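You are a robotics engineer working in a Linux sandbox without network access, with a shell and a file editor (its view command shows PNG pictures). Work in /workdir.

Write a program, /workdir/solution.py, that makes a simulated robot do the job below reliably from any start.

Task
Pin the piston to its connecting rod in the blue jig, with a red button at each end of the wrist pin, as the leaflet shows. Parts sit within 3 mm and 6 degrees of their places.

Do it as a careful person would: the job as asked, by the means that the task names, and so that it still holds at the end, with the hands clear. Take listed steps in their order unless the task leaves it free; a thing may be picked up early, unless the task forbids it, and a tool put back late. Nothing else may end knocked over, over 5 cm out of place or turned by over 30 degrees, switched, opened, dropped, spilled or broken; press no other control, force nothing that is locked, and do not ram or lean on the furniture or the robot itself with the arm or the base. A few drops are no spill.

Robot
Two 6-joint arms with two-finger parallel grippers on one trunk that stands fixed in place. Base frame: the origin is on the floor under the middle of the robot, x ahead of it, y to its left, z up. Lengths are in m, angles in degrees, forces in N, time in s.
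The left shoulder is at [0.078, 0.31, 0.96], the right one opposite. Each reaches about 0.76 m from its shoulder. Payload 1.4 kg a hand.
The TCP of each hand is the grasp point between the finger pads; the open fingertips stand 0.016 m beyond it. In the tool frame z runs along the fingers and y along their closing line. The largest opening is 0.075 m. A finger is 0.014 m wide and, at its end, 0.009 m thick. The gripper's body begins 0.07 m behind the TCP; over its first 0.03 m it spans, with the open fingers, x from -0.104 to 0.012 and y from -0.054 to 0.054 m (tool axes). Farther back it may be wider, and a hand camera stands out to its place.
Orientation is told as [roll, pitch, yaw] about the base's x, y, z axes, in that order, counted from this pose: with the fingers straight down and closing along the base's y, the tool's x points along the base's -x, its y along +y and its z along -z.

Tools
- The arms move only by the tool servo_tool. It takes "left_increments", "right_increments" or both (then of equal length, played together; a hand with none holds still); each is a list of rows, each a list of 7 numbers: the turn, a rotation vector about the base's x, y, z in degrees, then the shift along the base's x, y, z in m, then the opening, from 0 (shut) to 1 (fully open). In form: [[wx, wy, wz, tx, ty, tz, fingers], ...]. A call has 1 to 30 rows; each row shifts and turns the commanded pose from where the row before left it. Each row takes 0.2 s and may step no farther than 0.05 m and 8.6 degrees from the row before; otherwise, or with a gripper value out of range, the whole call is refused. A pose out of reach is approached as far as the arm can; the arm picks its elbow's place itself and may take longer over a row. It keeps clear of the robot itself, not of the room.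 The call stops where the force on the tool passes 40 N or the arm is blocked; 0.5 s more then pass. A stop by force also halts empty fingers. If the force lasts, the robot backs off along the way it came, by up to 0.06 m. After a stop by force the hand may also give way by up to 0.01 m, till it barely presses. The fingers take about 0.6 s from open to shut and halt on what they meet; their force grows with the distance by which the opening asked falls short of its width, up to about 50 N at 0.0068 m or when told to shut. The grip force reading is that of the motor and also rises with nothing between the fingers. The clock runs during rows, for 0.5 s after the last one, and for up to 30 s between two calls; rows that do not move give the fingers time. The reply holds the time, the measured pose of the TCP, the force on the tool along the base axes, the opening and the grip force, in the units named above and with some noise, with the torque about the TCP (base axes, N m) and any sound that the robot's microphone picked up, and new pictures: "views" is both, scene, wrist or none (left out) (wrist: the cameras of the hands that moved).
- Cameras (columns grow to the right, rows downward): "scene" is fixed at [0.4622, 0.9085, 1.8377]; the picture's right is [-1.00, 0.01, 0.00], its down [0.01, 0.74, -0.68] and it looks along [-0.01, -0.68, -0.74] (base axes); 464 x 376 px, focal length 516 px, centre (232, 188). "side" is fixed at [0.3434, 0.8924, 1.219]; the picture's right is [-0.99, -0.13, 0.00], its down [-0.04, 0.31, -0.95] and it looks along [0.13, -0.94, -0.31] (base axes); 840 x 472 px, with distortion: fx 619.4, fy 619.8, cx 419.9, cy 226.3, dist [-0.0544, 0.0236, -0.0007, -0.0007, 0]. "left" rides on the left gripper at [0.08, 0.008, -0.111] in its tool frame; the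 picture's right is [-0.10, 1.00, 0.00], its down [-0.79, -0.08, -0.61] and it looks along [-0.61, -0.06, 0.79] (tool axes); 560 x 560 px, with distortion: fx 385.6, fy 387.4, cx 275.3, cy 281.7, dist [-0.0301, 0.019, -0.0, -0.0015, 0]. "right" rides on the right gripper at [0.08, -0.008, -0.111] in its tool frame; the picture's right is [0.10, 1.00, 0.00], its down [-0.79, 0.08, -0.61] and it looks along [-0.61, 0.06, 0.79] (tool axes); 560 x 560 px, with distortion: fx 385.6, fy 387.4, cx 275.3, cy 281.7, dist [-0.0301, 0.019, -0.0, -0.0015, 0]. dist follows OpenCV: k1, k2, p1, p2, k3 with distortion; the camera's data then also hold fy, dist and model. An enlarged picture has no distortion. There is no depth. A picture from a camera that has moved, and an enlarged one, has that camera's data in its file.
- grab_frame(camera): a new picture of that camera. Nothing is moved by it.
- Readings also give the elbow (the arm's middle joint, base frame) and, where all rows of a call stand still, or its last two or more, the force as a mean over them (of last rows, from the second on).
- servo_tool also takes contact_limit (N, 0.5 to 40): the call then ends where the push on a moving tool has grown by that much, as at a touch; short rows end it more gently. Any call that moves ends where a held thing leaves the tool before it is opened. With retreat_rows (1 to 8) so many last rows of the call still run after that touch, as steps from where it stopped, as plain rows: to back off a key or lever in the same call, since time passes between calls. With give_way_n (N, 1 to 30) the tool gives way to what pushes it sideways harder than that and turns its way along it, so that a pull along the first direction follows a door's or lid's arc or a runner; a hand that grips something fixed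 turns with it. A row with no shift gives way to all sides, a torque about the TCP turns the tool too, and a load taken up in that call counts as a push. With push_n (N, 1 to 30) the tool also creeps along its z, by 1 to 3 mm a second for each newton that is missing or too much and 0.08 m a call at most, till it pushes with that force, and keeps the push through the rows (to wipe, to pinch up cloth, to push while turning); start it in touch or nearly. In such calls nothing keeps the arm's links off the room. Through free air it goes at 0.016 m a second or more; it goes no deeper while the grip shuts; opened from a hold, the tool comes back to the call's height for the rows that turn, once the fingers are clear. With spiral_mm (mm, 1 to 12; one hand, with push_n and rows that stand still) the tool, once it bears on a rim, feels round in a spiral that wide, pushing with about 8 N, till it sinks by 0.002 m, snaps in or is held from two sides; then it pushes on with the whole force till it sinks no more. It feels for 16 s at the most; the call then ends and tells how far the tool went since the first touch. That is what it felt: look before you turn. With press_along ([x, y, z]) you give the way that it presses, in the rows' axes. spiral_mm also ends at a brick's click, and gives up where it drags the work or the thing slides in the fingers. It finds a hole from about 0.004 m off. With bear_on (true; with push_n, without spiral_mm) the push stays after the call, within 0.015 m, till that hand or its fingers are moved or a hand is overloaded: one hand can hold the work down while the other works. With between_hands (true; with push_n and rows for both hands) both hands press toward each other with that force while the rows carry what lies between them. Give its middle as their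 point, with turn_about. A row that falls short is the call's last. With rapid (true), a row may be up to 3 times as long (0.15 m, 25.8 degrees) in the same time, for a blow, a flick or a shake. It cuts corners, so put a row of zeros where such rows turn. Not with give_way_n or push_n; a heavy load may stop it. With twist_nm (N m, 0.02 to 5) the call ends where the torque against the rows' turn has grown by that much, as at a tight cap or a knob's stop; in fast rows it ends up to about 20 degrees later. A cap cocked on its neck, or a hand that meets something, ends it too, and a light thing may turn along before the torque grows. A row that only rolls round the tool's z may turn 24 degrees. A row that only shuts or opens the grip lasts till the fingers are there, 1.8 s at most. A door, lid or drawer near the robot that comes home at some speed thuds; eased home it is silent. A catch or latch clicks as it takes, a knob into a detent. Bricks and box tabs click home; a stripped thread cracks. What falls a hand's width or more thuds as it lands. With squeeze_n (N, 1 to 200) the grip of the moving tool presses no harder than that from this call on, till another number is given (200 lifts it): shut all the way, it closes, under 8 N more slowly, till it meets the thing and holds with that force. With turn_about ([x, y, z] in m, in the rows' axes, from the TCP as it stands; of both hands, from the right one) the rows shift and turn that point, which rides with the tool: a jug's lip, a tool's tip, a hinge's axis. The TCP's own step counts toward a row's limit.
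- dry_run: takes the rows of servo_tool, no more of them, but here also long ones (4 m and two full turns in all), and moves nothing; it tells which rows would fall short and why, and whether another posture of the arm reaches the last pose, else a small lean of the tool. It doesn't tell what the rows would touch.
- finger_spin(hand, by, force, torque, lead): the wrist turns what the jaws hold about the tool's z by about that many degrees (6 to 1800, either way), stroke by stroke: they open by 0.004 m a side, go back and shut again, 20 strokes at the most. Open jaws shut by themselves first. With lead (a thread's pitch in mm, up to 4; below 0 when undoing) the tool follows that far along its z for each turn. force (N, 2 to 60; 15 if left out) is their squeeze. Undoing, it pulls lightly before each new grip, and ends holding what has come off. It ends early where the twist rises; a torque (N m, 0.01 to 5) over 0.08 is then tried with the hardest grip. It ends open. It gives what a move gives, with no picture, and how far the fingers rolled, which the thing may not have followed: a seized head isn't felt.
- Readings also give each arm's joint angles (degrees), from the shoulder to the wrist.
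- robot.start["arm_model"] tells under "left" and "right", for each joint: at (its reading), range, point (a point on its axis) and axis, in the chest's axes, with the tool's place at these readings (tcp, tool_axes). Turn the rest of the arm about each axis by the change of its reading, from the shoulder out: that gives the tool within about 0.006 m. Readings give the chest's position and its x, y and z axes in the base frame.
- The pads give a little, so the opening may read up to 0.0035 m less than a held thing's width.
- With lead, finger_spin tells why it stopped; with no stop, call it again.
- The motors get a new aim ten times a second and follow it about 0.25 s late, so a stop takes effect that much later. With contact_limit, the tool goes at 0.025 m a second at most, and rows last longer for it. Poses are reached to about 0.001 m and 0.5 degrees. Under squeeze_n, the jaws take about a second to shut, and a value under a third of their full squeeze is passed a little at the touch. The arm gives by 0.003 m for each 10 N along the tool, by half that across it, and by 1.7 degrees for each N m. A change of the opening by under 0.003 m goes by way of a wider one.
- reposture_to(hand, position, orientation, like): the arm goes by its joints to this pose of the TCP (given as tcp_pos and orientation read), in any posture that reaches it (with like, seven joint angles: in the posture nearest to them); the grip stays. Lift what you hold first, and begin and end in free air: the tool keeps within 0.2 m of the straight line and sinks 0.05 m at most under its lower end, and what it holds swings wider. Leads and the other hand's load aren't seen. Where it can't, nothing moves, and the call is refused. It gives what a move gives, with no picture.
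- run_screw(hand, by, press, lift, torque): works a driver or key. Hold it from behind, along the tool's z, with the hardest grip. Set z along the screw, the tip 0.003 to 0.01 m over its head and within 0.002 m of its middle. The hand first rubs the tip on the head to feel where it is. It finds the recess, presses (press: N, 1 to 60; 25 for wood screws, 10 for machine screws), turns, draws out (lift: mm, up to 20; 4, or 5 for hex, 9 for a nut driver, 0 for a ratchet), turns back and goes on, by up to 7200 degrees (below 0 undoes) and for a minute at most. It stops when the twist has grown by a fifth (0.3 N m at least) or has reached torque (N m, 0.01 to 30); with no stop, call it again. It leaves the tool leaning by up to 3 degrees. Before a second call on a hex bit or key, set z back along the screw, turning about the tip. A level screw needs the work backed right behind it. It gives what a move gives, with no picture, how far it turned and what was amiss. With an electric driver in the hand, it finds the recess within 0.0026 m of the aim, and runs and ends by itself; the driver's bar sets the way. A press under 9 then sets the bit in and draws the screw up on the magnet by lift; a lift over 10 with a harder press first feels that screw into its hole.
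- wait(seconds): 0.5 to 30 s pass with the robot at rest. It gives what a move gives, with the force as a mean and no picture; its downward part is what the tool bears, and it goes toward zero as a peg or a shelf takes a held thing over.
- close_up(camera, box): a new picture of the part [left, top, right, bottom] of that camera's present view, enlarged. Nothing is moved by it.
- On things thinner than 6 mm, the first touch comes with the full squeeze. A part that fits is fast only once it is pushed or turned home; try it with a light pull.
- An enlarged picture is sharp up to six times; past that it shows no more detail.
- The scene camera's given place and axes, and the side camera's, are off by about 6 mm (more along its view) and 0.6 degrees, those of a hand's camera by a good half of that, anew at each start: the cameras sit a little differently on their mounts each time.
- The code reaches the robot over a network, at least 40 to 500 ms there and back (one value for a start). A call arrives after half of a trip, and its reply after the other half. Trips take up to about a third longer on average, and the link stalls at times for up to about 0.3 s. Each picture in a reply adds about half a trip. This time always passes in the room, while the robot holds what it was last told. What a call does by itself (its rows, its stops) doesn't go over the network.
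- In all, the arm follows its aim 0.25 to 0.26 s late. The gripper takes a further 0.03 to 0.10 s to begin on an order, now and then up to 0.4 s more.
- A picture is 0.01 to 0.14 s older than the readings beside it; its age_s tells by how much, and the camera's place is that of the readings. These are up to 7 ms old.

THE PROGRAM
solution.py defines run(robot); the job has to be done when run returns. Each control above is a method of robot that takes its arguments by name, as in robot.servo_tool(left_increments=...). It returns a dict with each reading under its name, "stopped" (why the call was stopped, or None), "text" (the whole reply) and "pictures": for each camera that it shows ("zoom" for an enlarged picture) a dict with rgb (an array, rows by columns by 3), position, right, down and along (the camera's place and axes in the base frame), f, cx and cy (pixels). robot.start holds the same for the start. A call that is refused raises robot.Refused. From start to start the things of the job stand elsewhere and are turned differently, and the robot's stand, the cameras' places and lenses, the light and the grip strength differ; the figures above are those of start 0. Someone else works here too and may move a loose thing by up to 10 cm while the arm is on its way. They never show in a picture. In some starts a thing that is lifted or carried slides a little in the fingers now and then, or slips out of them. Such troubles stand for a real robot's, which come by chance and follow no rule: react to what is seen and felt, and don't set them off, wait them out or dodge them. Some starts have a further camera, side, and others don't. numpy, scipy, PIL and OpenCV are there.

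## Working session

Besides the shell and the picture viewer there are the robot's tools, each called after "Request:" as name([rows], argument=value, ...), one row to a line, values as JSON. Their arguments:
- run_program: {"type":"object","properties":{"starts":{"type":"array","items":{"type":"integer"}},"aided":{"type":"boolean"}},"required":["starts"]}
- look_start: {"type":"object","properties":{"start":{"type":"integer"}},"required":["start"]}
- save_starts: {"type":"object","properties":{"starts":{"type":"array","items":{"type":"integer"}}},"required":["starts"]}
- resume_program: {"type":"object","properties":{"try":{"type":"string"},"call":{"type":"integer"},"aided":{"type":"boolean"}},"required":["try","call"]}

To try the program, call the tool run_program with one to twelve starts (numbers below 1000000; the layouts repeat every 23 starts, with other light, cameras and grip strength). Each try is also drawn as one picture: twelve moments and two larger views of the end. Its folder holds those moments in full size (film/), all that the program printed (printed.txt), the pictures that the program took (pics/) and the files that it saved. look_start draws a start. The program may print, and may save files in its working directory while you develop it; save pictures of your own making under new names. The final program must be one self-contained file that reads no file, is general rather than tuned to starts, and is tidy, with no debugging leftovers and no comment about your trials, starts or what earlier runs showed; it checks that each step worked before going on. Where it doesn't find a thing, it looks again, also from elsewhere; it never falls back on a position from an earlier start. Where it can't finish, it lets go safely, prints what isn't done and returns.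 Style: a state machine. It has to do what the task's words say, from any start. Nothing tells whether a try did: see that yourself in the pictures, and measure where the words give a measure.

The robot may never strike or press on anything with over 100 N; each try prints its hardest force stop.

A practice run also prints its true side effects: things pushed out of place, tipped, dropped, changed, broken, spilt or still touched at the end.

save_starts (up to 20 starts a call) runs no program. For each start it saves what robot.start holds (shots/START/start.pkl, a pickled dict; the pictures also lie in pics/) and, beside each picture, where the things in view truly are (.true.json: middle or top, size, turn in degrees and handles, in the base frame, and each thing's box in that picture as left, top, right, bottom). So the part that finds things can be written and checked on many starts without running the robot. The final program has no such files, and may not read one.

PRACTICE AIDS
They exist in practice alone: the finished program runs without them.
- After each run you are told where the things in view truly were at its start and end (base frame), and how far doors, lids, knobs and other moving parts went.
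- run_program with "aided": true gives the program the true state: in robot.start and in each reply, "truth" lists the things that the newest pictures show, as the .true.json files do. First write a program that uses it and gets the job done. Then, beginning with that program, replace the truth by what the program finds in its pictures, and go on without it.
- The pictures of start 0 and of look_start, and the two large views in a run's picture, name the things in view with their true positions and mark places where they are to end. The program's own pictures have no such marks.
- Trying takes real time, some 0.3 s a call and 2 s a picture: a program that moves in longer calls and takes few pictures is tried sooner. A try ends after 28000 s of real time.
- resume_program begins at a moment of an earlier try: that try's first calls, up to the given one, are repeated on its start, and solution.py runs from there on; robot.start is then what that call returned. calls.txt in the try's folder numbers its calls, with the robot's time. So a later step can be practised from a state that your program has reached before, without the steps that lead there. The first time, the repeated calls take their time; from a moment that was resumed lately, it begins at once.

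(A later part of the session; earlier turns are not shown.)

```bash
cd /workdir; cat src/35_find.py src/40_kin.py src/45_arm.py
```

```text
# ---------------------------------------------------------------- finding things

class Kind:
    """A sort of thing: how it looks and how it can rest on a level surface.

    Twins are the turns that leave it unchanged, lookalikes those that leave much of its outline unchanged."""

    def __init__(self, name, shape, colour, probes, rests, pitch, twins=(np.eye(3),), lookalikes=(), levels=(), weight=0.0, balance=0.0):
        self.name, self.shape, self.colour, self.pitch = name, shape, colour, pitch * MM
        self.levels, self.weight, self.balance = levels, weight, balance * MM * X
        self.probes = np.array(probes, float) * MM
        self.rests = np.array([turn(Z, yaw) @ R for R, yaws in rests for yaw in yaws])
        self.heights = np.array([self.height(R) for R in self.rests])
        self.twins, self.lookalikes = np.array([pose(R=R) for R in twins]), [pose(R=R) for R in lookalikes]
        self.alike = np.einsum('aij,bik,tkj->abt', self.rests, self.rests, np.array(twins), optimize=True).max(2) > 2.8
        self.template = functools.cache(self.template)

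    def height(self, R):
        return -(self.shape.corners @ R[2]).min()

    def template(self, key, count=56):
        """Points on the edges that show from the direction key, and the edges' directions."""
        S, sight = self.shape, unit(np.array(key, float))
        camera = Node(pose(S.middle + 0.4 * sight, swing(Z, -sight)))
        blank = {'rgb': np.empty((1200, 1200, 0)), 'f': 800, 'cx': 600, 'cy': 600}
        outline = Outline(View(blank, camera), Node(pose(), S), most=3 * count)
        chosen, room = [], np.full(len(outline), np.inf)
        for _ in range(count):
            chosen.append(np.argmax(np.minimum(room, 999) * np.where(S.drawn[outline.edge], 0.7, 1)))
            room = np.minimum(room, np.linalg.norm(outline.pixels - outline.pixels[chosen[-1]], axis=1))
        return outline.local[chosen], unit(S.b - S.a)[outline.edge[chosen]]


def match_tile(view, kind, cells):
    """How well each way of resting on each of some neighbouring cells fits the view's edges and colours."""
    middle, lift = cells.mean(0), kind.heights[:, None, None] * Z
    sight = unit(view.camera.p - middle - lift[:, 0] - kind.rests @ kind.shape.middle)
    keys = np.rint(5 * np.einsum('kij,ki->kj', kind.rests, sight)).astype(int)
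    points, tangents = np.array([kind.template(tuple(key)) for key in keys]).swapaxes(0, 1) @ kind.rests.swapaxes(1, 2)
    pixels = view.project(middle + lift + points)
    normals = (view.project(middle + lift + points + MM * tangents) - pixels)[..., ::-1] * [1, -1]
    probes = view.project(middle + lift + kind.probes @ kind.rests.swapaxes(1, 2))
    anchor = middle + kind.heights.mean() * Z
    centre, places = view.project(anchor), view.project(cells - middle + anchor)
    depth = (cells - middle + anchor - view.camera.p) @ view.camera.T[:3, 2]
    level = int(np.clip(np.rint(0.65 * kind.pitch * view.f / depth.mean()), 2, 8))

    def carried(template):
        scale = (depth.mean() / depth).astype(np.float32)[:, None, None, None]
        return places.astype(np.float32)[:, None, None] + scale * (template - centre).astype(np.float32)

    return view.evidence(level, carried(pixels), normals).mean(2) + 0.4 * view.sample(view.colour(kind.colour), carried(probes)).mean(2)


def halo(view, kind, centres):
    """How much of its own colour would surround a thing at each of these places."""
    around = ring(circle(1.3 * kind.shape.radius, 12), 0) @ view.camera.T[:3, :3].T
    return view.sample(view.colour(kind.colour), view.project(centres[:, None] + around)).mean(1)


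def candidates(views, kind, cells, screens):
    """Resting poses on the cells (points on the surfaces that things may lie on), the likeliest first."""
    core, views = cells + kind.heights.mean() * Z, [view.without(screens) for view in views]
    seen = np.array([view.sees(core, screens) for view in views])
    tones = np.array([view.sample(view.colour(kind.colour), view.project(core)) for view in views])
    likely = (seen * tones).sum(0) > 0.3 * np.maximum(seen.sum(0), 1)
    if kind.colour == 'red':
        halos = np.array([halo(view, kind, core[likely]) for view in views])
        likely[likely] = (seen[:, likely] * halos).sum(0) < 0.25 * seen[:, likely].sum(0)
    cells, seen = cells[likely], seen[:, likely]
    tiles = np.unique(np.floor(cells[:, :2] / 0.06), axis=0, return_inverse=True)[1].ravel()
    score = np.zeros((len(cells), len(kind.rests)))
    for tile in range(tiles.max(initial=-1) + 1):
        inside = np.flatnonzero(tiles == tile)
        weight = np.full(len(inside), 0.6)
        for i in np.argsort(-seen[:, inside].mean(1) + 0.5 * np.array([np.linalg.norm(v.camera.p - cells[inside[0]]) for v in views]))[:4]:
            shown = seen[i, inside]
            if shown.any():
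                score[inside[shown]] += match_tile(views[i], kind, cells[inside[shown]])
                weight += shown
        score[inside] /= weight[:, None]
    while score.max(initial=0) > 0:
        i, rest = np.unravel_index(score.argmax(), score.shape)
        yield pose(cells[i] + kind.heights[rest] * Z, kind.rests[rest])
        apart = np.linalg.norm(cells - cells[i], axis=1)
        score[np.ix_(apart < 1.9 * kind.pitch, kind.alike[rest])] = 0
        score[apart < 0.04] -= 0.01


def match_poses(view, kind, middles, turns, blur):
    """How well each of any poses fits the view's edges and colours, give or take blur."""
    sight = np.einsum('kij,ki->kj', turns, unit(view.camera.p - middles))
    keys, which = np.unique(np.rint(3 * sight).astype(int), axis=0, return_inverse=True)
    points, tangents = np.array([kind.template(tuple(key)) for key in keys])[which.ravel()].swapaxes(0, 1) @ turns.swapaxes(1, 2)
    origins = (middles - turns @ kind.shape.middle)[:, None]
    pixels = view.project(origins + points)
    normals = (view.project(origins + points + MM * tangents) - pixels)[..., ::-1] * [1, -1]
    level = int(np.clip(np.rint(blur * view.f / np.linalg.norm(view.camera.p - middles.mean(0))), 2, 8))
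    probes = view.project(origins + kind.probes @ turns.swapaxes(1, 2))
    return view.evidence(level, pixels, normals).mean(1) + 0.4 * view.sample(view.colour(kind.colour), probes).mean(1)


def tumbled(views, kind, spots, screens):
    """Poses at any slant for a thing that has fallen onto others, with its middle near one of the spots; the likeliest first."""
    views, random = [view.without(screens) for view in views], np.random.default_rng(0)
    seen = np.array([view.sees(spots, screens) for view in views])
    tones = np.array([view.sample(view.colour(kind.colour), view.project(spots)) for view in views])
    likely = (seen * tones).sum(0) > np.maximum(0.6 * seen.sum(0), 1.2)
    middles, seen = spots[likely], seen[:, likely]
    if not likely.any():
        return
    turns, corners = np.tile(np.eye(3), (len(middles), 1, 1)), kind.shape.corners[::1 + len(kind.shape.corners) // 100] - kind.shape.middle
    for count, kept, shift, slant in ((200000, 600, 0.5, 3), (30000, 300, 0.6, 0.12), (15000, 150, 0.35, 0.06), (6000, 3000, 0.2, 0.03)):
        parents = random.integers(len(middles), size=count)
        middles, seen = middles[parents] + random.normal(0, shift * kind.pitch, (count, 3)), seen[:, parents]
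        turns = Rotation.from_quat(random.normal([0, 0, 0, 1], slant / 2, (count, 4))).as_matrix() @ turns[parents]
        rise = middles[:, 2] + (turns[:, 2] @ corners.T).min(1) - TABLE
        score, weight = np.where((rise > -0.006) & (rise < 0.06), 0, -np.inf), np.full(count, 0.6)
        for i in np.argsort(-seen.mean(1))[:5]:
            for batch in np.array_split(np.flatnonzero(seen[i] & (score > -np.inf)), 1 + count // 20000):
                if len(batch):
                    score[batch] += match_poses(views[i], kind, middles[batch], turns[batch], 1.5 * shift * kind.pitch)
                    weight[batch] += 1
        best = np.argsort(-score / weight)[:kept]
        middles, turns, seen = middles[best], turns[best], seen[:, best]
    while len(middles):
        yield pose(middles[0] - turns[0] @ kind.shape.middle, turns[0])
        alike = np.einsum('kij,til,tlj->kt', turns, np.broadcast_to(turns[0], kind.twins[:, :3, :3].shape), kind.twins[:, :3, :3]).max(1) > 2.9
        others = ~alike | (np.linalg.norm(middles - middles[0], axis=1) > 1.5 * kind.pitch)
        middles, turns = middles[others], turns[others]


def hue(views, body, kind, screens):
    """The share of the body's probe points that show its colour."""
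    points = apply(body.T, kind.probes)
    values = np.concatenate([view.sample(view.colour(kind.colour), view.project(points[view.sees(points, screens)])) for view in views])
    return float(values.mean()) if len(values) else 0.0


def find(views, kind, cells, screens=(), doubt=spread([4, 4, 3], 6), count=16, search=candidates):
    """The quality and the pose of the best match for a thing of this kind. The cameras are taken as right."""
    def match(T):
        body, belief = Node(T, kind.shape), Belief()
        belief.reset(body, doubt)
        near = sorted(views, key=lambda v: np.linalg.norm(v.camera.p - body.p) - v.sees(apply(T, kind.probes), screens).mean())[:4]
        outlines = belief.fit(near, [body], screens)
        return agreement(outlines, 0.2) * min(1, 0.5 + hue(near, body, kind, screens)), body.T

    best = 0.0, None
    for tried, T in enumerate(itertools.islice(search(views, kind, cells, screens), count)):
        if best[0] > 0.72 - 0.01 * tried:
            break
        best = max(best, match(T), key=lambda found: found[0])
    others = [match(best[1] @ other) for other in kind.lookalikes if 0.3 < best[0] < 0.68]
    return max([best] + others, key=lambda found: found[0])


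def lattice(low, high, pitch, z):
    axes = [np.arange(a, b + pitch / 2, pitch) for a, b in zip(low, high)]
    return np.stack(np.meshgrid(*axes, [z], indexing='ij'), -1).reshape(-1, 3)


def yaws(period, step):
    return np.arange(0, period, step)


FLAT, FLIP = np.eye(3), turn(X, 180)
ROUND = [turn(Z, spin) @ R for R in (FLAT, FLIP) for spin in yaws(360, 15)]
JIG = Kind('jig', jig_shape(), 'blue', [(x, y, 12) for x in (10, 45, 80) for y in (-45, 45)] + [(x, y, 50) for x in (130, 205) for y in (-30, 30)],
           [(FLAT, yaws(360, 5))], 10, levels=(12.2, 51.4))
CRADLE = Kind('cradle', cradle_shape(), 'grey', [(x, y, 8) for x in (-36, 20) for y in (-48, 0, 48)], [(FLAT, yaws(360, 6))], 6, levels=(9,))
STRIP = Kind('strip', strip_shape(), 'grey', [(x, y, 8) for x in (-52, -20, 20, 52) for y in (-11, 11)], [(FLAT, yaws(180, 5))], 5, levels=(7.6,))
PISTON = Kind('piston', piston_shape(), 'grey', [(x, *yz) for x in (-30, 5) for yz in circle(35, 4)],
              [(turn(X, roll), yaws(360, 12)) for roll in yaws(180, 18)] + [(turn(Y, tilt), yaws(180, 12)) for tilt in (-90, 90)],
              8, [FLAT, FLIP], [turn(X, roll) for roll in yaws(180, 20)[1:]], weight=4.8, balance=-16)
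ROD = Kind('rod', rod_shape(), 'grey', [(x, 0, 7) for x in (22, 45, 70, 95, 110)] + [(145, y, 12) for y in (-36, 36)],
           [(FLAT, yaws(360, 4))], 6, [FLAT, FLIP], weight=5.6, balance=105)
PIN = Kind('pin', plug_shape(11.7, 31.5, 1.5, 7.5), 'mirror', [(0, 0, z) for z in (-24, -12, 0, 12, 24)], [(FLAT, [0]), (turn(Y, 90), yaws(180, 10))], 4, ROUND, weight=1.2)
BUTTON = Kind('button', plug_shape(11.6, 9, 1.2, 2.5), 'red', [(*xy, 0) for xy in circle(7, 4)],
              [(FLAT, [0]), (turn(Y, 90), yaws(180, 15)), (turn(Y, 27), yaws(360, 30))], 3, ROUND, weight=0.15)


# ---------------------------------------------------------------- kinematics

class Chain:
    """The six live joints of an arm: a turret, three parallel hinges and two crossed wrist axes."""

    def __init__(self, start, side):
        model = start['arm_model'][side]
        limits = np.radians(model['range'])
        self.live = np.flatnonzero(limits[:, 1] > limits[:, 0])
        self.limits = limits[self.live]
        chest = pose(start['chest position'], np.array(start['chest axes']).T)
        self.points = apply(chest, np.array(model['point'])[self.live])
        self.axes = unit(np.array(model['axis'])[self.live] @ chest[:3, :3].T)
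        self.tool = chest @ pose(model['tcp'], square_up(np.array(model['tool_axes']).T))
        self.tool, self.points, self.axes = self.forward(-np.radians(model['at'])[self.live])
        self.axes = np.round(self.axes)
        self.points[1:, 1] = self.points[0, 1]
        self.points[4:] = self.points[5]
        self.wrist = apply(inv(self.tool), self.points[5])

    def forward(self, q):
        """The tool's pose and each joint's point and axis."""
        T, points, axes = np.eye(4), [], []
        for point, axis, a in zip(self.points, self.axes, q):
            points.append(apply(T, point))
            axes.append(T[:3, :3] @ axis)
            R = cv2.Rodrigues(axis * a)[0]
            T = T @ pose(point - R @ point, R)
        return T @ self.tool, np.array(points), np.array(axes)

    def inverse(self, T, offsets=0.0):
        """Joint readings for one or many poses, and their margin: degrees from a limit, or steps of 2.2 mm from full stretch."""
        wrist = T[..., :3, :3] @ self.wrist + T[..., :3, 3]
        out = wrist - self.points[0]
        yaw = np.arctan2(out[..., 1], out[..., 0])
        back = Rotation.from_rotvec(-np.multiply.outer(yaw.ravel(), Z)).as_matrix().reshape(*yaw.shape, 3, 3)
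        R, roll = back @ T[..., :3, :3] @ self.tool[:3, :3].T, self.axes[5]
        sign = np.cross(roll, self.axes[4])[2]
        v, u = sign * R @ roll, sign * roll @ R
        pitch = np.arctan2(-v[..., 0], -v[..., 2]) % (2 * np.pi)
        flat = (self.points - self.points[0]) @ [1j, 0, 1]
        upper, fore, hand = np.diff(flat[1:5])
        span = out[..., 2] + 1j * np.hypot(out[..., 0], out[..., 1]) - hand * np.exp(1j * pitch) - flat[1]
        bend = np.arccos(np.clip((abs(span) ** 2 - abs(upper) ** 2 - abs(fore) ** 2) / abs(2 * upper * fore), -1, 1))
        elbow = bend + np.angle(upper / fore)
        shoulder = np.angle(span / (upper + fore * np.exp(1j * elbow)))
        q = np.stack([yaw * self.axes[0, 2], shoulder, elbow, pitch - shoulder - elbow, np.arccos(np.clip(sign * v @ roll, -1, 1)),
                      np.arctan2(-u @ np.cross(roll, Z), u[..., 2])], -1) - offsets
        room = np.minimum(q - self.limits[:, 0], self.limits[:, 1] - q).min(-1)
        room = np.degrees(np.minimum(room, np.pi / 2 - abs(q[..., 4] - np.pi / 2) - 0.25))
        return q, np.minimum(room, (abs(upper) + abs(fore) - abs(span) - 3 * MM) / (2.2 * MM))


class Joints(Node):
    """The tool's pose by the joint readings q and their unknown offsets."""

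    def __init__(self, arm, parent):
        super().__init__(np.zeros(6), None, parent)
        self.q, self.forward = np.zeros(6), functools.lru_cache(maxsize=32)(arm.forward)

    @property
    def state(self):
        return self.forward(tuple(self.q + self.owner.value))

    @property
    def local(self):
        return self.state[0]

    def step(self, change):
        self.value = self.value + change

    def towards(self, value):
        return value - self.value

    def slopes(self, points, directions):
        base = self.parent.T
        places, axes = apply(base, self.state[1]), self.state[2] @ base[:3, :3].T
        return np.cross(points, directions) @ axes.T - directions @ np.cross(axes, places).T


# ---------------------------------------------------------------- an arm

PLAY = np.radians([0.18, 0.95, 0.49, 0.5, 0.36, 0.28])  # how far the aim has to lead a joint to overcome its friction
SHAKE = np.outer(np.linspace(2.3, 0.85, 12) * (-1) ** np.arange(12), PLAY * [1, 1, -1, -1, 1, 1])  # dies away in the middle of that play
LEVERS = np.array([0.55, 0.55, 0.55, 0.4, 0.35, 0.33])  # roughly how far the hand goes for each radian
STIFFNESS = np.array([80, 80, 80, 10, 10, 10.0])  # N m per radian
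SLACK = spread(1.3, 0.2)
EASE = 0.7
FULL_OPENING = 75.0
DOWN = np.diag([-1.0, 1, -1])  # the tool's axes with the fingers straight down


def tool(p, course, lean):
    """A hand's pose: fingers down, then leaned (below 0: pointing ahead) and turned to a course."""
    return pose(p, turn(Z, course) @ turn(Y, lean) @ DOWN)


def camera_pose(picture):
    return pose(picture['position'], square_up(np.c_[picture['right'], picture['down'], picture['along']]))


def string(a, b, radius, count):
    return np.c_[np.linspace(a, b, count), np.full(count, radius)]


@functools.lru_cache(maxsize=32)
def hand_balls(width):
    """Points and balls on the gripper, its camera and the wrist, in the tool frame."""
    h, balls = width / 2, []
    for z in (16, 11, 5.7, -1, -9, -18, -27, -36, -46, -54, -61):
        back, inner, outer = (np.interp(z, (-61, -46, 5.7, 16), row) for row in ((-98, -94, -33, -9), (2, 2, 0.5, 0), (26, 26, 9, 9)))
        balls += [(x, g * (h + y), z, 0) for g in (1, -1) for y in (inner, outer) for x in np.linspace(back, 6.5, 2 + int(-back / 16))]
    balls += [(x, y, -62, 7) for x in np.linspace(-92, 4, 7) for y in np.linspace(-h - 16, h + 16, 5)]
    balls += [(x, y, -85, 16) for x in np.linspace(-90, -2, 5) for y in (-40, 0, 40)]
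    return np.vstack([balls, string((20, 0, -118), (70, 0, -118), 7, 5), string((88, -8, -118), (88, 8, -118), 16, 2),
                      string((-44, 0, -120), (-44, 0, -185), 34, 3)]) * MM


class Arm:
    """One arm: where its hand truly is, and how to move it despite its soft, sticky joints."""

    def __init__(self, robot, belief, side):
        self.robot, self.belief, self.side, self.chain = robot, belief, side, Chain(robot.start, side)
        self.base = Node(pose())
        self.joints = Joints(self.chain, self.base)
        self.hand = Node(pose(), None, self.joints)
        self.camera = Node(pose(), None, self.hand)
        belief.reset(self.base, spread(2.5, 0.2))
        belief.reset(self.joints, np.diag(np.radians([0.7, 1.2, 1.8, 2, 1.8, 2]) ** 2))
        belief.reset(self.hand, SLACK)
        belief.reset(self.camera, spread(3, 0.45))
        self.held, self.bearing, self.tint, self.mount, self.samples = None, False, None, pose(), 0
        self.read(robot.start)
        self.read_picture(robot.start['pictures'][side])
        self.camera.value = self.mount
        self.aim, self.bias, self.opening = self.q, np.zeros(6), FULL_OPENING

    @property
    def q(self):
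        return self.joints.q

    @property
    def touching(self):
        return abs(self.force[2] + (self.held.kind.weight if self.bearing else 0)) > 2.8 or np.linalg.norm(self.force[:2]) > 12

    def read(self, reply):
        self.width, self.force = reply[self.side + '_width'] / MM, np.array(reply[self.side + '_contact_force'])
        self.leaning = any(self.side in line and 'leant' in line for line in reply.get('text', '').splitlines())
        self.hand.shape = hand_shape(round(2 * self.width) / 2)
        self.fresh, self.free = True, False
        R = Rotation.from_euler('xyz', reply[self.side + '_orientation'], degrees=True).as_matrix()
        self.arrive(self.chain.inverse(pose(reply[self.side + '_tcp_pos'], R @ DOWN))[0])

    def read_picture(self, picture):
        """The camera's place in a picture tells the joints' positions with less noise than the readings do."""
        camera = camera_pose(picture)
        if self.fresh:
            self.fresh, self.samples = False, self.samples + 1
            self.mount = moved(self.mount, gap(self.mount, inv(self.chain.forward(self.q)[0]) @ camera) / self.samples)
        q = self.chain.inverse(camera @ inv(self.mount))[0]
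        self.learn(self.q - q)
        self.arrive(q)

    def learn(self, miss):
        """Let the aim lead the joints by more where they have stayed short of it in free air."""
        if self.free:
            excess = self.bias + 0.8 * miss
            self.bias = np.clip(excess, -0.008, 0.008)
            self.aim = self.aim - (excess - self.bias)

    def arrive(self, q):
        """The farther the joints have gone, the less is known of how the arm and its load hang."""
        keep, self.joints.q = np.exp(-abs(q - self.q).sum() / 0.5), q
        self.hand.value = moved(pose(), keep * gap(pose(), self.hand.value))
        load = 1 + self.held.kind.weight / 2 if self.held else 1
        self.belief.loosen(self.hand, (1 - keep ** 2) * load * SLACK + spread(0.15, 0.025), keep)
        self.belief.loosen(self.joints, (1 - keep ** 2) * np.radians(0.06) ** 2 * np.eye(6))
        self.belief.loosen(self.camera, spread(0.03, 0.005))
        if self.held:
            self.belief.loosen(self.held, (1 - keep ** 2) * hinged(spread([2, 0.1, 2], [0.4, 2, 0.4]), self.held.value[:3, 3]))

    def solve(self, T):
        """The joint readings that put the hand at T, and their margin (degrees)."""
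        return self.chain.inverse(inv(self.base.T) @ T @ inv(self.hand.value), self.joints.value)

    def pose_at(self, q):
        return self.base.T @ self.chain.forward(q + self.joints.value)[0] @ self.hand.value

    def link_balls(self, q):
        points = apply(self.base.T, self.chain.forward(q + self.joints.value)[1])
        return np.vstack([string(points[1], points[2], 0.05, 5)[1:], string(points[2], points[3], 0.045, 6), string(points[3], points[4], 0.042, 3)])

    def balls(self, q, width=None):
        balls = hand_balls(round(self.width if width is None else width))
        return np.vstack([np.c_[apply(self.pose_at(q), balls[:, :3]), balls[:, 3]], self.link_balls(q)])

    def give(self, q, force, point):
        """How far the aim has to lead the joints to exert a force at a point of the tool frame."""
        T, points, axes = self.chain.forward(q + self.joints.value)
        return np.cross(axes, apply(T, point) - points) @ force / STIFFNESS

    def sag(self, q, lead):
        """How far the hand hangs from an aim that leads the joints by so much."""
        return np.linalg.norm(self.pose_at(q + lead)[:3, 3] - self.pose_at(q)[:3, 3])

    def lead(self, q):
        """The lead at which the joints would rest at q without friction."""
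        if not self.bearing:
            return self.bias
        return self.bias + self.give(q, self.held.kind.weight * Z, apply(self.held.value, self.held.kind.balance))

    def ease(self, q):
        """The part of a heavy load's lead that is left to the joints' friction at rest, as a long lead is taken for a blocked arm."""
        lead = self.lead(q) - self.bias
        return EASE * ramp(self.sag(q, lead), 0.04, 0.05) * np.clip(lead / 3, -PLAY, PLAY)

    def drive(self, aims, opening=None):
        self.opening = self.opening if opening is None else opening
        aims = np.clip(aims, *(self.chain.limits + np.radians([1, -1])).T)
        poses, rows = [self.chain.forward(q)[0] for q in (self.aim, *aims)], []
        for step in map(gap, poses, poses[1:]):
            parts = 1 + int(max(np.linalg.norm(step[:3]) / 0.048, np.linalg.norm(step[3:]) / 0.145))
            rows += [[*np.degrees(step[3:] / parts).tolist(), *(step[:3] / parts).tolist(), float(self.opening / FULL_OPENING)]] * parts
        for last in range(len(rows) % 30 or 30, len(rows) + 1, 30):
            reply = self.robot.servo_tool(**{self.side + '_increments': rows[max(last - 30, 0):last]}, give_way_n=30)
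            self.read(reply)
            if reply['stopped'] or 'out of reach' in reply['text']:
                self.read(self.robot.wait(seconds=1))
                self.aim = self.q + (self.bias if reply['stopped'] and self.touching else self.lead(self.q))
                raise Setback(f"the {self.side} arm was stopped: {reply['stopped'] or 'out of reach'}")
        self.aim = aims[-1]

    def follow(self, stations, pace=30.0, opening=None, force=None, point=(0, 0, 0)):
        """Go smoothly through joint positions at up to pace mm a row, and shake off the joints' friction at the end.

        With a force the hand is expected to touch something, and presses on it at a point of the tool frame."""
        stations = np.array([self.q, *stations])
        marks = np.r_[0, np.cumsum(np.linalg.norm(np.diff(stations, axis=0) * LEVERS, axis=1) + 1e-9)]
        part = np.linspace(0, 1, 3 + int(1.5 * marks[-1] / (pace * MM)))
        path = np.stack([np.interp(marks[-1] * part ** 2 * (3 - 2 * part), marks, joint) for joint in stations.T], 1)
        push = 0 if force is None else self.give(path[-1], np.asarray(force, float), point)
        way, aims = np.zeros(6), []
        for last, q in zip(path, path[1:]):
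            way = np.clip(way + (q - last) / np.radians(0.3), -1, 1)
            aims.append(q + self.lead(q) + way * PLAY)
        rest = path[-1] + self.lead(path[-1]) + push
        self.drive([*aims, *(rest + SHAKE), rest, rest - self.ease(path[-1])], opening)
        miss = path[-1] - self.q
        if self.leaning or force is None and self.touching and np.linalg.norm(miss * LEVERS) > 0.025:
            self.drive(aims[len(aims) // 2:][::-1])
            raise Setback(f'the {self.side} arm has met something')
        self.free = force is None and not self.touching
        self.learn(miss)

    def nudge(self, T, force=None, point=(0, 0, 0)):
        """A short, exact move of the hand to T."""
        q, margin = self.solve(T)
        if margin < 0:
            raise Setback(f'the {self.side} arm cannot reach its aim')
        self.follow([q], 8, force=force, point=point)

    def press(self, force, point=(0, 0, 0)):
        """Exert a force from where the hand stands."""
        self.follow([self.q], force=force, point=point)

    def set_fingers(self, width):
        """Work the fingers while the arm stays as it is."""
        self.drive([self.q + self.lead(self.q) - self.ease(self.q) + 0.03 * (-1) ** k * PLAY for k in range(8)], width)
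```

```bash
cd /workdir; cat src/50_world.py
```

```text
# ---------------------------------------------------------------- the workplace

TABLE = 0.73
REGION = np.array([(0.2, -0.55), (0.8, 0.6)])  # the part of the table that the arms can touch
REACH = 0.69
PLINTH = (0.16, 0.93)  # front and top of the plate on which the arms stand
CELL = 0.01
SURVEYS = [[(0.36, 0.18, 1.02, -25, -28), (0.47, 0.28, 0.975, -80, -21), (0.34, 0.07, 0.99, 35, -22), (0.26, 0.11, 1.0, -20, 0),
            (0.28, 0.26, 1.02, 0, -12)],
           [(0.40, 0.10, 1.00, -15, -20), (0.42, 0.33, 1.00, -60, -15), (0.38, 0.14, 0.99, 55, -15), (0.27, 0.08, 0.98, -10, -5),
            (0.27, 0.36, 1.0, -10, 0)]]
REST = (0.24, 0.33, 1.01, 0, -12)  # these are the left hand's; the right hand's are their mirror images


def stance(arm, x, y, z, course, lean):
    g = 1 if arm.side == 'left' else -1
    return tool((x, g * y, z), g * course, lean)


def level(T, z=TABLE):
    return pose([*T[:2, 3], z], turn(Z, heading(T[:3, 0])))


class Thing(Node):
    def __init__(self, kind, T):
        super().__init__(T, kind.shape)
        self.kind, self.fitted, self.missing = kind, False, False
        self.shown = self.quality = 0.0

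    @property
    def doubtful(self):
        """Whether the last views show enough of its place, and too little of it there."""
        return self.shown > 0.25 and self.quality < (0.66 if self.kind.lookalikes and not self.fitted else 0.6 if self.parent else 0.42)


class Ground:
    """Where the table is bare, and how far each place is from things that are not known by name."""

    def __init__(self, views, things):
        self.size = np.rint((REGION[1] - REGION[0]) / CELL).astype(int) + 1
        cells = lattice(*REGION, CELL, TABLE)
        seen = np.array([view.sees(cells, things) for view in views])
        self.bare = (seen & self.wood(views, cells)).any(0).reshape(self.size)
        self.bare = ndimage.binary_opening(self.bare, np.ones((2, 2)))
        covered = self.footprints(things)
        self.bare |= covered
        on_table = self.footprint(cells[ndimage.binary_opening(self.bare, iterations=2).ravel()])
        solid = seen.any(0).reshape(self.size) & ~self.bare & ~ndimage.binary_dilation(covered) & np.maximum.accumulate(on_table, 0)
        solid = ndimage.binary_opening(solid, np.ones((2, 2)))
        self.open = on_table.any(1, keepdims=True) & np.maximum.accumulate(self.bare[::-1], 0)[::-1]
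        self.clutter = ndimage.binary_dilation(ndimage.binary_opening(solid, np.ones((3, 3))))
        self.covered = seen.any(0).reshape(self.size) & ~self.bare
        depth, layers = ndimage.distance_transform_edt(solid), []
        for k in range(32):
            points = cells[solid.ravel()] + k * CELL * Z
            solid[solid] = ~(np.array([view.sees(points) for view in views]) & self.wood(views, points)).any(0)
            layers.append(solid & (k < 10 + 1.5 * depth))
        self.wall = REGION[0, 1] + CELL * ((self.bare.sum(0) > 5).argmax() - 0.5)
        self.room = (ndimage.distance_transform_edt(~np.stack(layers, 2)) - 0.5) * CELL

    @staticmethod
    def wood(views, points):
        return np.array([view.sample(view.colour('wood'), view.project(points)) > 0.5 for view in views])

    def index(self, points):
        return np.moveaxis((points - [*REGION[0], TABLE]) / CELL, -1, 0)

    def footprint(self, points):
        mask = np.zeros(self.size, np.uint8)
        return cv2.fillConvexPoly(mask, cv2.convexHull(np.rint(self.index(points)[1::-1].T).astype(np.int32)), 1) > 0

    def footprints(self, things):
        return np.any([self.footprint(apply(t.T, t.shape.corners)) for t in things], 0)

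    def read(self, grid, points):
        return ndimage.map_coordinates(grid.astype(float), self.index(points)[:grid.ndim], order=1, mode='nearest')

    def distance(self, points):
        """How far the points are from clutter, from the wall at the table's right end and from the plinth."""
        return np.min([self.read(self.room, points), points[:, 1] - self.wall, (points[:, ::2] - PLINTH).max(1)], 0)


class World:
    """The arms and the things on the table, kept up to date with the hands' cameras."""

    def __init__(self, robot):
        self.robot, self.belief = robot, Belief()
        self.arms = [Arm(robot, self.belief, side) for side in ('left', 'right')]
        self.things, self.ground, self.last_seen = [], None, {}

    def other(self, arm):
        return self.arms[arm is self.arms[0]]

    def all(self, kind):
        return [thing for thing in self.things if thing.kind is kind]

    @property
    def jig(self):
        return self.all(JIG)[0]

    def add(self, kind, T):
        thing = Thing(kind, T)
        self.things.append(thing)
        self.set_down(thing, T)
        return thing

    def set_down(self, thing, T, doubt=spread([8, 8, 3], 5)):
        thing.parent, thing.value = None, level(T) if thing.kind.levels else T
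        self.belief.reset(thing, spread([30, 30, 0.2], [0.05, 0.05, 10]) if thing.kind.levels else doubt)

    def take(self, arm, thing, seen, grip):
        """The fingers have shut on a thing that was seen at a pose, and have drawn it straight between them."""
        T, closing = inv(arm.hand.T) @ seen, grip[:3, 1]
        middle = apply(T, grip[:3, 3])
        R = swing(T[:3, :3] @ closing, Y) @ T[:3, :3]
        thing.parent, thing.value = arm.hand, pose(middle * [1, 0, 1] - R @ grip[:3, 3], R)
        self.belief.reset(thing, hinged(spread([2, 0.6, 2], [1.5, 4, 1.5]), thing.value[:3, 3]))
        arm.held, arm.bearing = thing, True

    def doubt(self, part):
        """Allow for a part having slid in the fingers or been nudged."""
        for thing in self.things:
            if thing.parent is not None:
                self.belief.loosen(thing, hinged(spread([1, 0.15, 1], [0.4, 2, 0.4]), thing.value[:3, 3]))
            elif thing is part:
                self.belief.loosen(thing, spread([1.5, 1.5, 0.3], 1.5))
            elif thing.fitted:
                self.belief.loosen(thing, spread([0.3, 0.3, 0.1], 0.3))

    def forget(self, thing):
        self.last_seen[thing.kind] = apply(thing.T, thing.shape.middle)
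        self.things.remove(thing)
        self.belief.drop(thing)

    def picture(self, arm, focus=None, radius=0.085):
        """A view from the arm's camera, enlarged about a point if one is given."""
        other = self.other(arm)
        screens = [arm.hand, other.hand, Node(pose(), Balls(other.balls(other.q)[-23:] + [0, 0, 0, 0.004]))]
        if focus is None:
            picture = self.robot.grab_frame(camera=arm.side)['pictures'][arm.side]
            arm.read_picture(picture)
            return View(picture, arm.camera, screens, arm.tint)
        lens = self.robot.start['pictures'][arm.side]
        q, size = apply(inv(arm.camera.T), focus), np.array(lens['rgb'].shape[1::-1])
        half = np.clip(lens['f'] * radius / q[2], size.min() / 10, size.min() / 2)
        centre = np.clip([lens['cx'], lens['cy']] + lens['f'] * q[:2] / q[2], half, size - half)
        box = np.rint([*(centre - half), *(centre + half)]).astype(int).tolist()
        picture = self.robot.close_up(camera=arm.side, box=box)['pictures']['zoom']
        arm.read_picture(picture)
        return View(picture, arm.camera, screens, arm.tint, (focus, 1.25 * radius))

    def cells(self, kind, others, low=REGION[0], high=REGION[1]):
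        """The places between low and high where a thing of this kind could lie."""
        table = lattice(np.maximum(low, REGION[0]), np.minimum(high, REGION[1]), kind.pitch, TABLE)
        cells = [table]
        for stand in others if not kind.levels else ():
            near = table[np.linalg.norm(table - apply(stand.T, stand.shape.middle), axis=1) < stand.shape.radius]
            cells += [near[stand.distance(near + (z - 1) * MM * Z) < 0] + z * MM * Z for z in stand.kind.levels]
        cells = np.vstack(cells)
        for thing in others:
            core = cells + kind.heights.mean() * Z
            near = np.flatnonzero(np.linalg.norm(core - apply(thing.T, thing.shape.middle), axis=1) < thing.shape.radius)
            cells = np.delete(cells, near[thing.distance(core[near]) < (-0.007 if thing.kind.levels else 0.004)], 0)
        around = cells[:, None] + ring(circle(min(kind.shape.radius, 0.06) + 0.012, 10), 0)
        ground = self.ground
        allowed = ground.open & ~ground.clutter if kind in (PIN, BUTTON) else ndimage.binary_dilation(ground.open, np.ones((1, 11)))
        within_reach = cdist(cells[:, :2], [arm.chain.points[0, :2] for arm in self.arms]).min(1) < REACH
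        return cells[within_reach & (ground.read(ground.covered, around).mean(1) < 0.6) & (ground.read(allowed, cells) > 0.5)]

    def search(self, views, kind):
        """The best match for a thing that lies anywhere, or leans on something near where it was last seen."""
        matches = [find(views, kind, self.cells(kind, self.things), self.things)]
        if matches[0][0] < 0.66 and kind in self.last_seen:
            centre, pitch = self.last_seen[kind][:2], max(kind.pitch, 0.005)
            spots = np.vstack([lattice(centre - 0.16, centre + 0.16, pitch, TABLE + z) for z in np.arange(0.009, 0.11, pitch)])
            for thing in self.things:
                spots = spots[thing.distance(spots) > 0.004]
            matches.append(find(views, kind, spots, self.things, search=tumbled))
        return max(matches, key=lambda found: found[0])

    # ------------------------------------------------------------ the survey

    def snapshot(self, arm):
        """A view that stays valid when the arm has moved on."""
        view = self.picture(arm)
        hand = Node(arm.hand.value, arm.hand.shape, arm.joints.under(arm.base))
        self.belief.reset(hand, SLACK)
        view.camera, view.screens = arm.camera.under(hand), [hand] + [screen.frozen() for screen in view.screens[1:]]
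        if arm.tint is None:
            arm.tint = view.tint
            self.belief.fit([view], [hand])
        return view

    def sight_jig(self, views):
        """Find the jig in single views, as the cameras' places are only roughly known at first."""
        belief, cells = self.belief, lattice(*REGION, JIG.pitch, TABLE)
        sights = [(quality, inv(view.camera.T) @ T, view) for view in views
                  for quality, T in [find([view], JIG, cells, doubt=spread([10, 10, 15], 3), count=2)] if quality]
        sights.sort(key=lambda sight: -sight[0])
        if not sights or sights[0][0] < 0.45:
            raise Setback('the jig was not seen')
        jig = self.add(JIG, sights[0][2].camera.T @ sights[0][1])
        prior = belief.save()
        for quality, T, view in sights:
            before, tries = belief.save(), []
            for aligned in (False, True):
                if aligned:
                    belief.align(jig, view.camera, T)
                tries.append((agreement(belief.fit([view], [jig], prior=before if aligned else None), 0.05), belief.save()))
                belief.restore(before)
                if tries[0][0] > max(quality, 0.6):
                    break
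            belief.restore(max(tries + [(0.6, before)], key=lambda t: t[0])[1])
        belief.fit(views, [jig], prior=prior)
        return prior

    def take_stock(self, views):
        """Find the things that are missing from the list in the views of a survey."""
        belief = self.belief
        if self.things:
            prior = belief.save()
            for view in views:
                self.correct([view])
            belief.P = prior[1]
            for thing in self.correct(views, prior):
                if not thing.fitted and thing.kind is not JIG:
                    self.forget(thing)
            prior = None
        else:
            prior = self.sight_jig(views)
        for kinds in ((STRIP, ROD, PISTON, CRADLE), (BUTTON, BUTTON, PIN)):
            self.ground = Ground(views, self.things)
            for kind in kinds:
                if len(self.all(kind)) < kinds.count(kind):
                    quality, T = self.search(views, kind)
                    if quality > 0.54:
                        self.add(kind, T)
            belief.fit(views, self.things, self.things, prior=prior and belief.extended(prior))
            prior = None
        self.ground = Ground(views, self.things)
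        for view in views:
            belief.drop(view.screens[0])

    # ------------------------------------------------------------ keeping track

    def correct(self, views, prior=None):
        """Fit all things to the views; returns those that are plainly not where they were thought to be."""
        belief, bodies, astray = self.belief, list(self.things), []
        before, hands = belief.save(), [arm.hand for arm in self.arms if arm.held]
        while True:
            if prior or len(views) == 1:
                outlines = belief.fit(views, bodies, self.things, prior=prior)
            else:
                for view in sorted(views, key=lambda view: any(view.camera.parent is thing.parent for thing in self.things)):
                    belief.fit([view], bodies + hands, self.things, reaches=(9, 4))
                outlines = belief.fit(views, bodies + hands, self.things, reaches=(5, 3), prior=before)
            for body in bodies:
                own = [o for o in outlines if o.body is body]
                body.shown, body.quality = sum(o.share for o in own), agreement(own)
                if body.parent:
                    body.quality = min([body.quality] + [o.agreement() + 0.05 for o in own if o.share > 0.3])
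                body.missing &= body.quality < 0.6
            worst = min((b for b in bodies if b.doubtful), key=lambda b: b.quality - bool(b.parent), default=None)
            if worst is None:
                return astray
            belief.restore(before)
            bodies.remove(worst)
            astray.append(worst)

    def refit(self, thing, views):
        """Try the ways in which a thing may have shifted on the spot or in the fingers; tells whether one fits."""
        belief, before, T, tries = self.belief, self.belief.save(), thing.value, []
        doubt, slips = spread(4, 7), [pose()]
        if thing.parent:
            down, doubt = -thing.parent.T[2, :3] * [1, 0, 1], hinged(spread([4, 0.5, 4], [2, 7, 2]), T[:3, 3])
            slips = [pose(slide * down, turn(Y, sag)) for sag in (0, 12, -12, 25, -25, 40, -40) for slide in (0, 0.009, 0.018)]
        guesses = [(T, 0 * doubt, 0.07)] + [(slip @ T, doubt, 0) for slip in slips]
        guesses += [(T @ other, doubt, 0) for other in thing.kind.lookalikes if not thing.fitted]
        for thing.value, doubt, head_start in guesses:
            belief.loosen(thing, doubt)
            quality = agreement(belief.fit(views, [thing], self.things), 0.05) + head_start
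            tries.append((quality * (thing.kind is PIN or hue(views, thing, thing.kind, ()) > 0.4), belief.save()))
            belief.restore(before)
            if tries[-1][0] > 0.72:
                break
        quality, state = max(tries, key=lambda t: t[0])
        belief.restore(state if quality > 0.53 else before)
        return quality > 0.53

    def retrace(self, thing, views):
        """Look for a thing that has moved, first close by and then farther off."""
        if self.refit(thing, views):
            return True
        if thing.parent or thing.fitted:
            return False
        others = [t for t in self.things if t is not thing]
        quality, T = find(views, thing.kind, self.cells(thing.kind, others, thing.p[:2] - 0.13, thing.p[:2] + 0.13), others)
        if quality < 0.52:
            return False
        self.set_down(thing, T)
        self.belief.fit(views, [thing], self.things)
        return True

    def likeliest(self, thing, poses, views):
        """Put a thing at that one of some poses which the views bear out best."""
        def support(T):
            thing.value = T
            outlines = [o for o in (Outline(view, thing, self.things) for view in views) if len(o) >= 8]
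            for o in outlines:
                o.search(3 * o.grain)
            return sum(o.share * (o.agreement() - 0.5) for o in outlines)

        self.set_down(thing, max(poses, key=support), spread([0.5, 0.5, 1.5], 1))

    def look(self, *views):
        """Bring the state up to date; returns the things that were not found."""
        before, astray = self.belief.save(), self.correct(views)
        if any(thing.parent or thing.kind is JIG for thing in astray):
            self.belief.restore(before)
            for arm in self.arms:
                self.belief.loosen(arm.hand, 9 * SLACK)
            for thing in self.things:
                self.belief.loosen(thing, spread([1.5, 1.5, 0.3], 0.3))
            astray = self.correct(views)
        for thing in astray:
            thing.missing = thing.kind is not JIG and not self.retrace(thing, views)
        return [thing for thing in astray if thing.missing]
```

```bash
cd /workdir; cat src/60_plan.py
```

```text
# ---------------------------------------------------------------- grips and routes

class Grip:
    """The hand's pose in a thing's frame, and the thing's width between the fingers (mm)."""

    def __init__(self, T, width, cost=0.0):
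        self.T, self.width, self.cost = T, width, cost
        self.opening = min(round(width + 16), FULL_OPENING)


def pinch(contact, closing, pointing, depth, width, cost):
    """The grip whose fingertips reach depth beyond a point midway between the pads."""
    return Grip(pose((contact + (depth - 16) * pointing) * MM, np.c_[np.cross(closing, pointing), closing, pointing]), width, cost)


def fan(contact, closing, depth, width, slants, cost=0.0):
    """Grips from above, slanted about the closing line, with the hand either way round."""
    return [pinch(np.array(contact), g * closing, turn(closing, a) @ -Z, depth, width, cost + (a / 60) ** 2) for a in slants for g in (1, -1)]


def plug_grips(lowest):
    """Grips on a round part that leave it free below the level lowest."""
    grips = []
    for a in (0, 15, 25, 35, 45, 55, 65, 75, 90):
        s, c = np.sin(np.radians(a)), np.cos(np.radians(a))
        depth = np.clip(7 * c / max(s, 0.1), 6, 12)
        grips += fan((0, 0, lowest + depth * c + 7 * s), Y, depth, 23.3, [a])
    return grips


def slants(most):
    return np.arange(-most, most + 1, 10)


def encloses(kind, grip):
    """Whether the hand fits round the thing."""
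    balls = hand_balls(round(grip.width + 5))
    return (kind.shape.distance(apply(grip.T, balls[:, :3])) > balls[:, 3] - 0.5 * MM).all()


GRIPS = {BUTTON: plug_grips(-1.5), PIN: plug_grips(11),
         PISTON: fan((-9.5, 0, 26), X, 12, 57.4, slants(60)) + fan((2, 0, 43), Y, 7, 38.2, range(-40, 71, 10), 4),
         ROD: fan((90, 0, 2), Y, 8, 24.7, slants(50)) + fan((70, 0, 2), Y, 8, 23, slants(50), 2)
         + [grip for g in (1, -1) for grip in fan((149.2, -42 * g, 4.5), X, 7, 49.6, g * np.array([0, 10, 20, 30, 35, 40, 50]), 3)]}
LYING = [(turn(Y, 90), yaws(180, 30), 4)]
PARKING = {BUTTON: [(FLAT, [0], 0), (turn(Y, 15), yaws(360, 45), 2)] + LYING, PIN: [(FLAT, [0], 0)] + LYING,
           PISTON: [(turn(X, roll), yaws(360, 30), roll > 0) for roll in (0, 65, 90, 115)], ROD: [(FLAT, yaws(360, 20), 0)]}
HOVER = 0.05


def nearest(kind, T, goal):
    """The pose that looks the same as goal and is turned least from T."""
    if len(kind.twins) > 2:
        return pose(goal[:3, 3], swing(T[:3, 2], np.sign(T[:3, 2] @ goal[:3, 2]) * goal[:3, 2]) @ T[:3, :3])
    return max(goal @ kind.twins, key=lambda twin: np.trace(twin.T[:3, :3] @ T[:3, :3]))


def backed(T, distance):
    """A hand's pose drawn back and up."""
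    return moved(T, distance * unit(Z - T[:3, 2]))


def overlap(balls, others):
    """The least distance between two sets of balls."""
    return (cdist(balls[:, :3], others[:, :3]) - balls[:, 3:] - others[:, 3]).min()


class Planner:
    """Chooses grips, places to change grip, places to look from and ways between them."""

    def __init__(self, world):
        self.world = world

    def clearance(self, balls, skip=()):
        """How far the balls stay from the table and from what stands on it."""
        points, radii = balls[:, :3], balls[:, 3]
        least = (np.minimum(points[:, 2] - TABLE + 0.002, self.world.ground.distance(points)) - radii).min()
        for thing in self.world.things:
            near = np.linalg.norm(points - apply(thing.T, thing.shape.middle), axis=1) - radii < thing.shape.radius + min(least, 0.04)
            if near.any() and thing not in skip:
                least = min(least, (thing.distance(points[near]) - radii[near]).min())
        return least

    def bulk(self, arm, q):
        """Balls on the arm and on what it holds."""
        if arm.held is None:
            return arm.balls(q)
        corners = arm.held.shape.corners
        corners = apply(arm.pose_at(q) @ arm.held.value, corners[::1 + len(corners) // 70])
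        return np.vstack([np.c_[corners, np.zeros(len(corners))], arm.balls(q)])

    # ------------------------------------------------------------ from grip to grip

    def parking(self, thing):
        """Poses on bare table in which the thing could be put down, with their costs."""
        kind, ground = thing.kind, self.world.ground
        free = ground.bare & ground.open & ~ground.footprints([t for t in self.world.things if t is not thing])
        room = ndimage.distance_transform_edt(np.pad(free, 1))[1:-1, 1:-1] * CELL
        cells, spots = lattice(*REGION, CELL, TABLE), []
        ease = np.minimum(room.ravel() - min(kind.shape.radius, 0.06), 0.06) - 0.1 * abs(cells[:, 0] - 0.42) - 0.03 * abs(cells[:, 1])
        ease[(room.ravel() < min(kind.shape.radius, 0.045) + 0.02) | (cells[:, 0] > 0.66)] = -np.inf
        while len(spots) < 14 and ease.max() > -np.inf:
            spots.append(cells[ease.argmax()])
            ease[np.linalg.norm(cells - spots[-1], axis=1) < 0.07] = -np.inf
        stops, corners = [], kind.shape.corners[::1 + len(kind.shape.corners) // 60]
        for spot, (rest, turns, cost) in itertools.product(spots, PARKING[kind]):
            for yaw in turns:
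                R = turn(Z, yaw) @ rest
                T = pose(spot - R @ kind.shape.middle * [1, 1, 0] + kind.height(R) * Z, R)
                margin = ground.read(room, apply(T, corners)).min()
                if margin > 0.018:
                    stops.append((T, cost + 60 * max(0.05 - margin, 0)))
        return stops

    def cramp(self, arm, thing, T, width, shifts):
        """The cost of having the hand at T and at some shifts from it, for want of room."""
        q, margins = arm.solve(np.array([backed(T, HOVER), backed(T, 0.02)] + [moved(T, shift) for shift in shifts]))
        if margins.min() < 2:
            return np.inf
        least = min(self.clearance(arm.balls(joints, width), [thing]) - spare for joints, spare in zip(q, [0.008, 0.003] + [0] * len(shifts)))
        return np.inf if least < -0.002 else 6 * ramp(least, 0.008, -0.002) ** 2

    def route(self, thing, goal, entry, shunned=()):
        """The easiest legs (arm, grip, pose taken at, pose left at) that bring a thing to its goal.

        It comes in from the shift entry. If an arm holds it, the first leg keeps that grip."""
        arms, kind, grips = self.world.arms, thing.kind, [grip for grip in GRIPS[thing.kind] if encloses(thing.kind, grip)]
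        holder = next((arm for arm in arms if arm.held is thing), None)
        if holder:
            grips.append(Grip(inv(thing.value), holder.width))
        poses, fees = (np.array(column) for column in zip((thing.T, 0), (goal, 0), *self.parking(thing)))
        hands = kind.twins @ np.array([grip.T for grip in grips])[:, None]
        margins = np.array([[arm.solve(T @ hands)[1] for arm in arms] for T in poses])
        slope = (poses[:, None, None, 2] * hands[..., 2]).sum(-1)
        costs = 4 * ramp(margins, 20, 3) ** 2 + np.array([grip.cost for grip in grips])[:, None] + fees[:, None, None, None]
        costs[(margins < 3) | (slope[:, None] > -0.3)] = np.inf
        if kind is ROD:  # its eye is hard to watch for a camera that looks along it from behind, or past an arm that reaches across
            across = np.array([(arm.chain.points[0] - goal[:3, 3]) @ goal[:3, 0] < 0 for arm in arms])
            costs[1] += 15 * (hands[..., 0, 2] < -0.57) + 10 * across[:, None, None]
        checked = np.zeros(costs.shape, bool)
        if holder:
            costs[:, :, -1] += np.where(np.array(arms) == holder, 0, np.inf)[:, None]
            costs[0], checked[0] = np.inf, True
            costs[0, arms.index(holder), -1, 0] = 0
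        for arm, T in shunned:
            costs[0, arms.index(arm)] += 4 * (np.abs(thing.T @ hands - T).max((2, 3)) < 0.2)
        best = costs.min(3).reshape(len(poses), -1)
        for _ in range(3000):
            legs = self.cheapest(best, bool(holder))
            visits = [(stop, *divmod(hold, len(grips))) for start, end, hold in legs for stop in (start, end)]
            visits = [(*visit, costs[visit].argmin()) for visit in visits]
            fresh = [visit for visit in visits if not checked[visit]]
            if not fresh:
                return [(arms[a], grips[g], poses[i] @ kind.twins[k], poses[j] @ kind.twins[m])
                        for (i, a, g, k), (j, _, _, m) in zip(visits[::2], visits[1::2])]
            for visit in fresh:
                stop, a, g, k = visit
                width, shifts = (grips[g].width + 10, [entry, 0 * Z]) if stop == 1 else (grips[g].opening, [0 * Z])
                T = poses[stop] @ hands[g, k]
                q = arms[a].solve(T)[0]
                sag = arms[a].sag(q, arms[a].give(q, kind.weight * Z, apply(inv(hands[g, k]), kind.balance)))
                costs[visit] += self.cramp(arms[a], thing, T, width, shifts) + 6 * ramp(sag, 0.048, 0.064) ** 2
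                checked[visit], best[stop, a * len(grips) + g] = True, costs[stop, a, g].min()
        raise Setback(f'no way was found to bring the {kind.name} to its place')

    @staticmethod
    def cheapest(costs, held):
        """Legs (from stop, to stop, hold) from stop 0 to stop 1, given the cost of each hold at each stop."""
        reached, history, totals = np.r_[0, np.full(len(costs) - 1, np.inf)], [], []
        for _ in range(5):
            taking = reached[:, None] + costs
            leaving = taking.min(0) + costs + 6
            history.append((taking, leaving))
            reached = leaving.min(1)
            totals.append(reached[1])
            reached[:2] = np.inf
            if min(totals) < reached.min(initial=np.inf) + 6:
                break
        if min(totals) == np.inf:
            raise Setback('no grip that is within reach leads to the jig')
        legs, end = [], 1
        for taking, leaving in history[np.argmin(totals)::-1]:
            hold = leaving[end].argmin()
            legs.insert(0, (taking[:, hold].argmin(), end, hold))
            end = legs[0][0]
        return legs

    # ------------------------------------------------------------ from place to place

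    def way(self, arm, goal):
        """Joint positions that lead to goal, and by how much they fall short of the room wanted."""
        other, ends, options = self.world.other(arm), np.array([arm.q, goal]), [[goal]]
        poses = [arm.pose_at(q) for q in ends]
        tucked = arm.solve(stance(arm, *REST))[0] * [0, 1, 1, 1, 1, 0]
        for rise in (0.03, 0.07, 0.12, 0.18):
            top = max(T[2, 3] for T in poses) + rise - 0.03
            raised, margins = arm.solve(np.array([moved(T, np.clip(top - T[2, 3], rise / 2, 0.16) * Z) for T in poses]))
            first, last = np.where(margins[:, None] > 2, raised, ends)
            options += [[first, last, goal], [first, *(tucked + q * [1, 0, 0, 0, 0, 0] for q in ends), last, goal]]
        blocker, outcomes = self.bulk(other, other.q), []

        def room(q):
            balls = self.bulk(arm, q)
            return min(self.clearance(balls, [arm.held]), overlap(balls, blocker) - 0.035)

        spare = np.array([room(arm.q), max(room(goal), 0)])
        for stations in sorted(options, key=len):
            stations, lack = np.array([arm.q, *stations]), 0.005 * (len(stations) > 3)
            path = np.vstack([np.linspace(a, b, 2 + int(abs(b - a).max() / 0.06))[1:] for a, b in zip(stations, stations[1:])])
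            for q in path:
                wanted = min(0.028, *(spare - 0.003 + 0.06 * abs(q - ends).max(1)))
                lack = max(lack, wanted - room(q))
                if lack > min([0.05] + [o[1] for o in outcomes]):
                    break
            outcomes.append((list(stations[1:]), lack))
            if lack <= 0.001 + 0.004 * (len(stations) > 4):
                break
        return min(outcomes, key=lambda outcome: outcome[1])

    def lookout(self, arm, points, busy, shunned, best_dip):
        """Joint positions from which the arm's camera sees the points well, beside the other arm's busy positions."""
        other, focus = self.world.other(arm), points.mean(0)
        blockers = [self.bulk(other, q) for q in busy]
        screens = [Node(pose(), Balls(other.balls(q)[-62:])) for q in busy] + [Node(other.pose_at(q), other.hand.shape) for q in busy]
        screens += [thing for thing in self.world.things if thing is not other.held]
        spots = np.array(list(itertools.product(yaws(360, 15), (22, 32, 44, 58), (0.24, 0.29, 0.36, 0.45, 0.55))))
        sights = np.array([turn(Z, course) @ turn(Y, dip) @ X for course, dip, _ in spots])
        poses = np.array([tool((0, 0, 0), course, dip - 70) for course, dip, _ in spots])
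        eyes = focus - sights * spots[:, 2:]
        poses[:, :3, 3] = eyes - poses[:, :3, :3] @ arm.camera.value[:3, 3]
        joints, margins = arm.solve(poses)
        costs = 4 * spots[:, 2] + abs(spots[:, 1] - best_dip) / 80 + ramp(margins, 15, 4) + 0.15 * abs(joints - arm.q).max(1)
        costs[margins < 4] = np.inf
        for eye in [apply(other.pose_at(busy[-1]), other.camera.value[:3, 3]), *shunned]:
            costs += 2.5 * (sights @ unit(focus - eye)) ** 2
        best, choice = np.inf, None
        for i in np.argsort(costs):
            if costs[i] >= best:
                break
            balls = arm.balls(joints[i], FULL_OPENING)
            if self.clearance(balls) > 0.03 and min(overlap(balls, blocker) for blocker in blockers) > 0.09:
                line = np.linspace(eyes[i], focus, 12)[:-2]
                hidden = np.any([screen.hides(points, eyes[i], 0.0) for screen in screens], 0).mean()
                cost = costs[i] + 3 * hidden + 3 * (self.world.ground.distance(line).min() < 0.005)
                if cost < best:
                    best, choice = cost, joints[i]
        return choice
```

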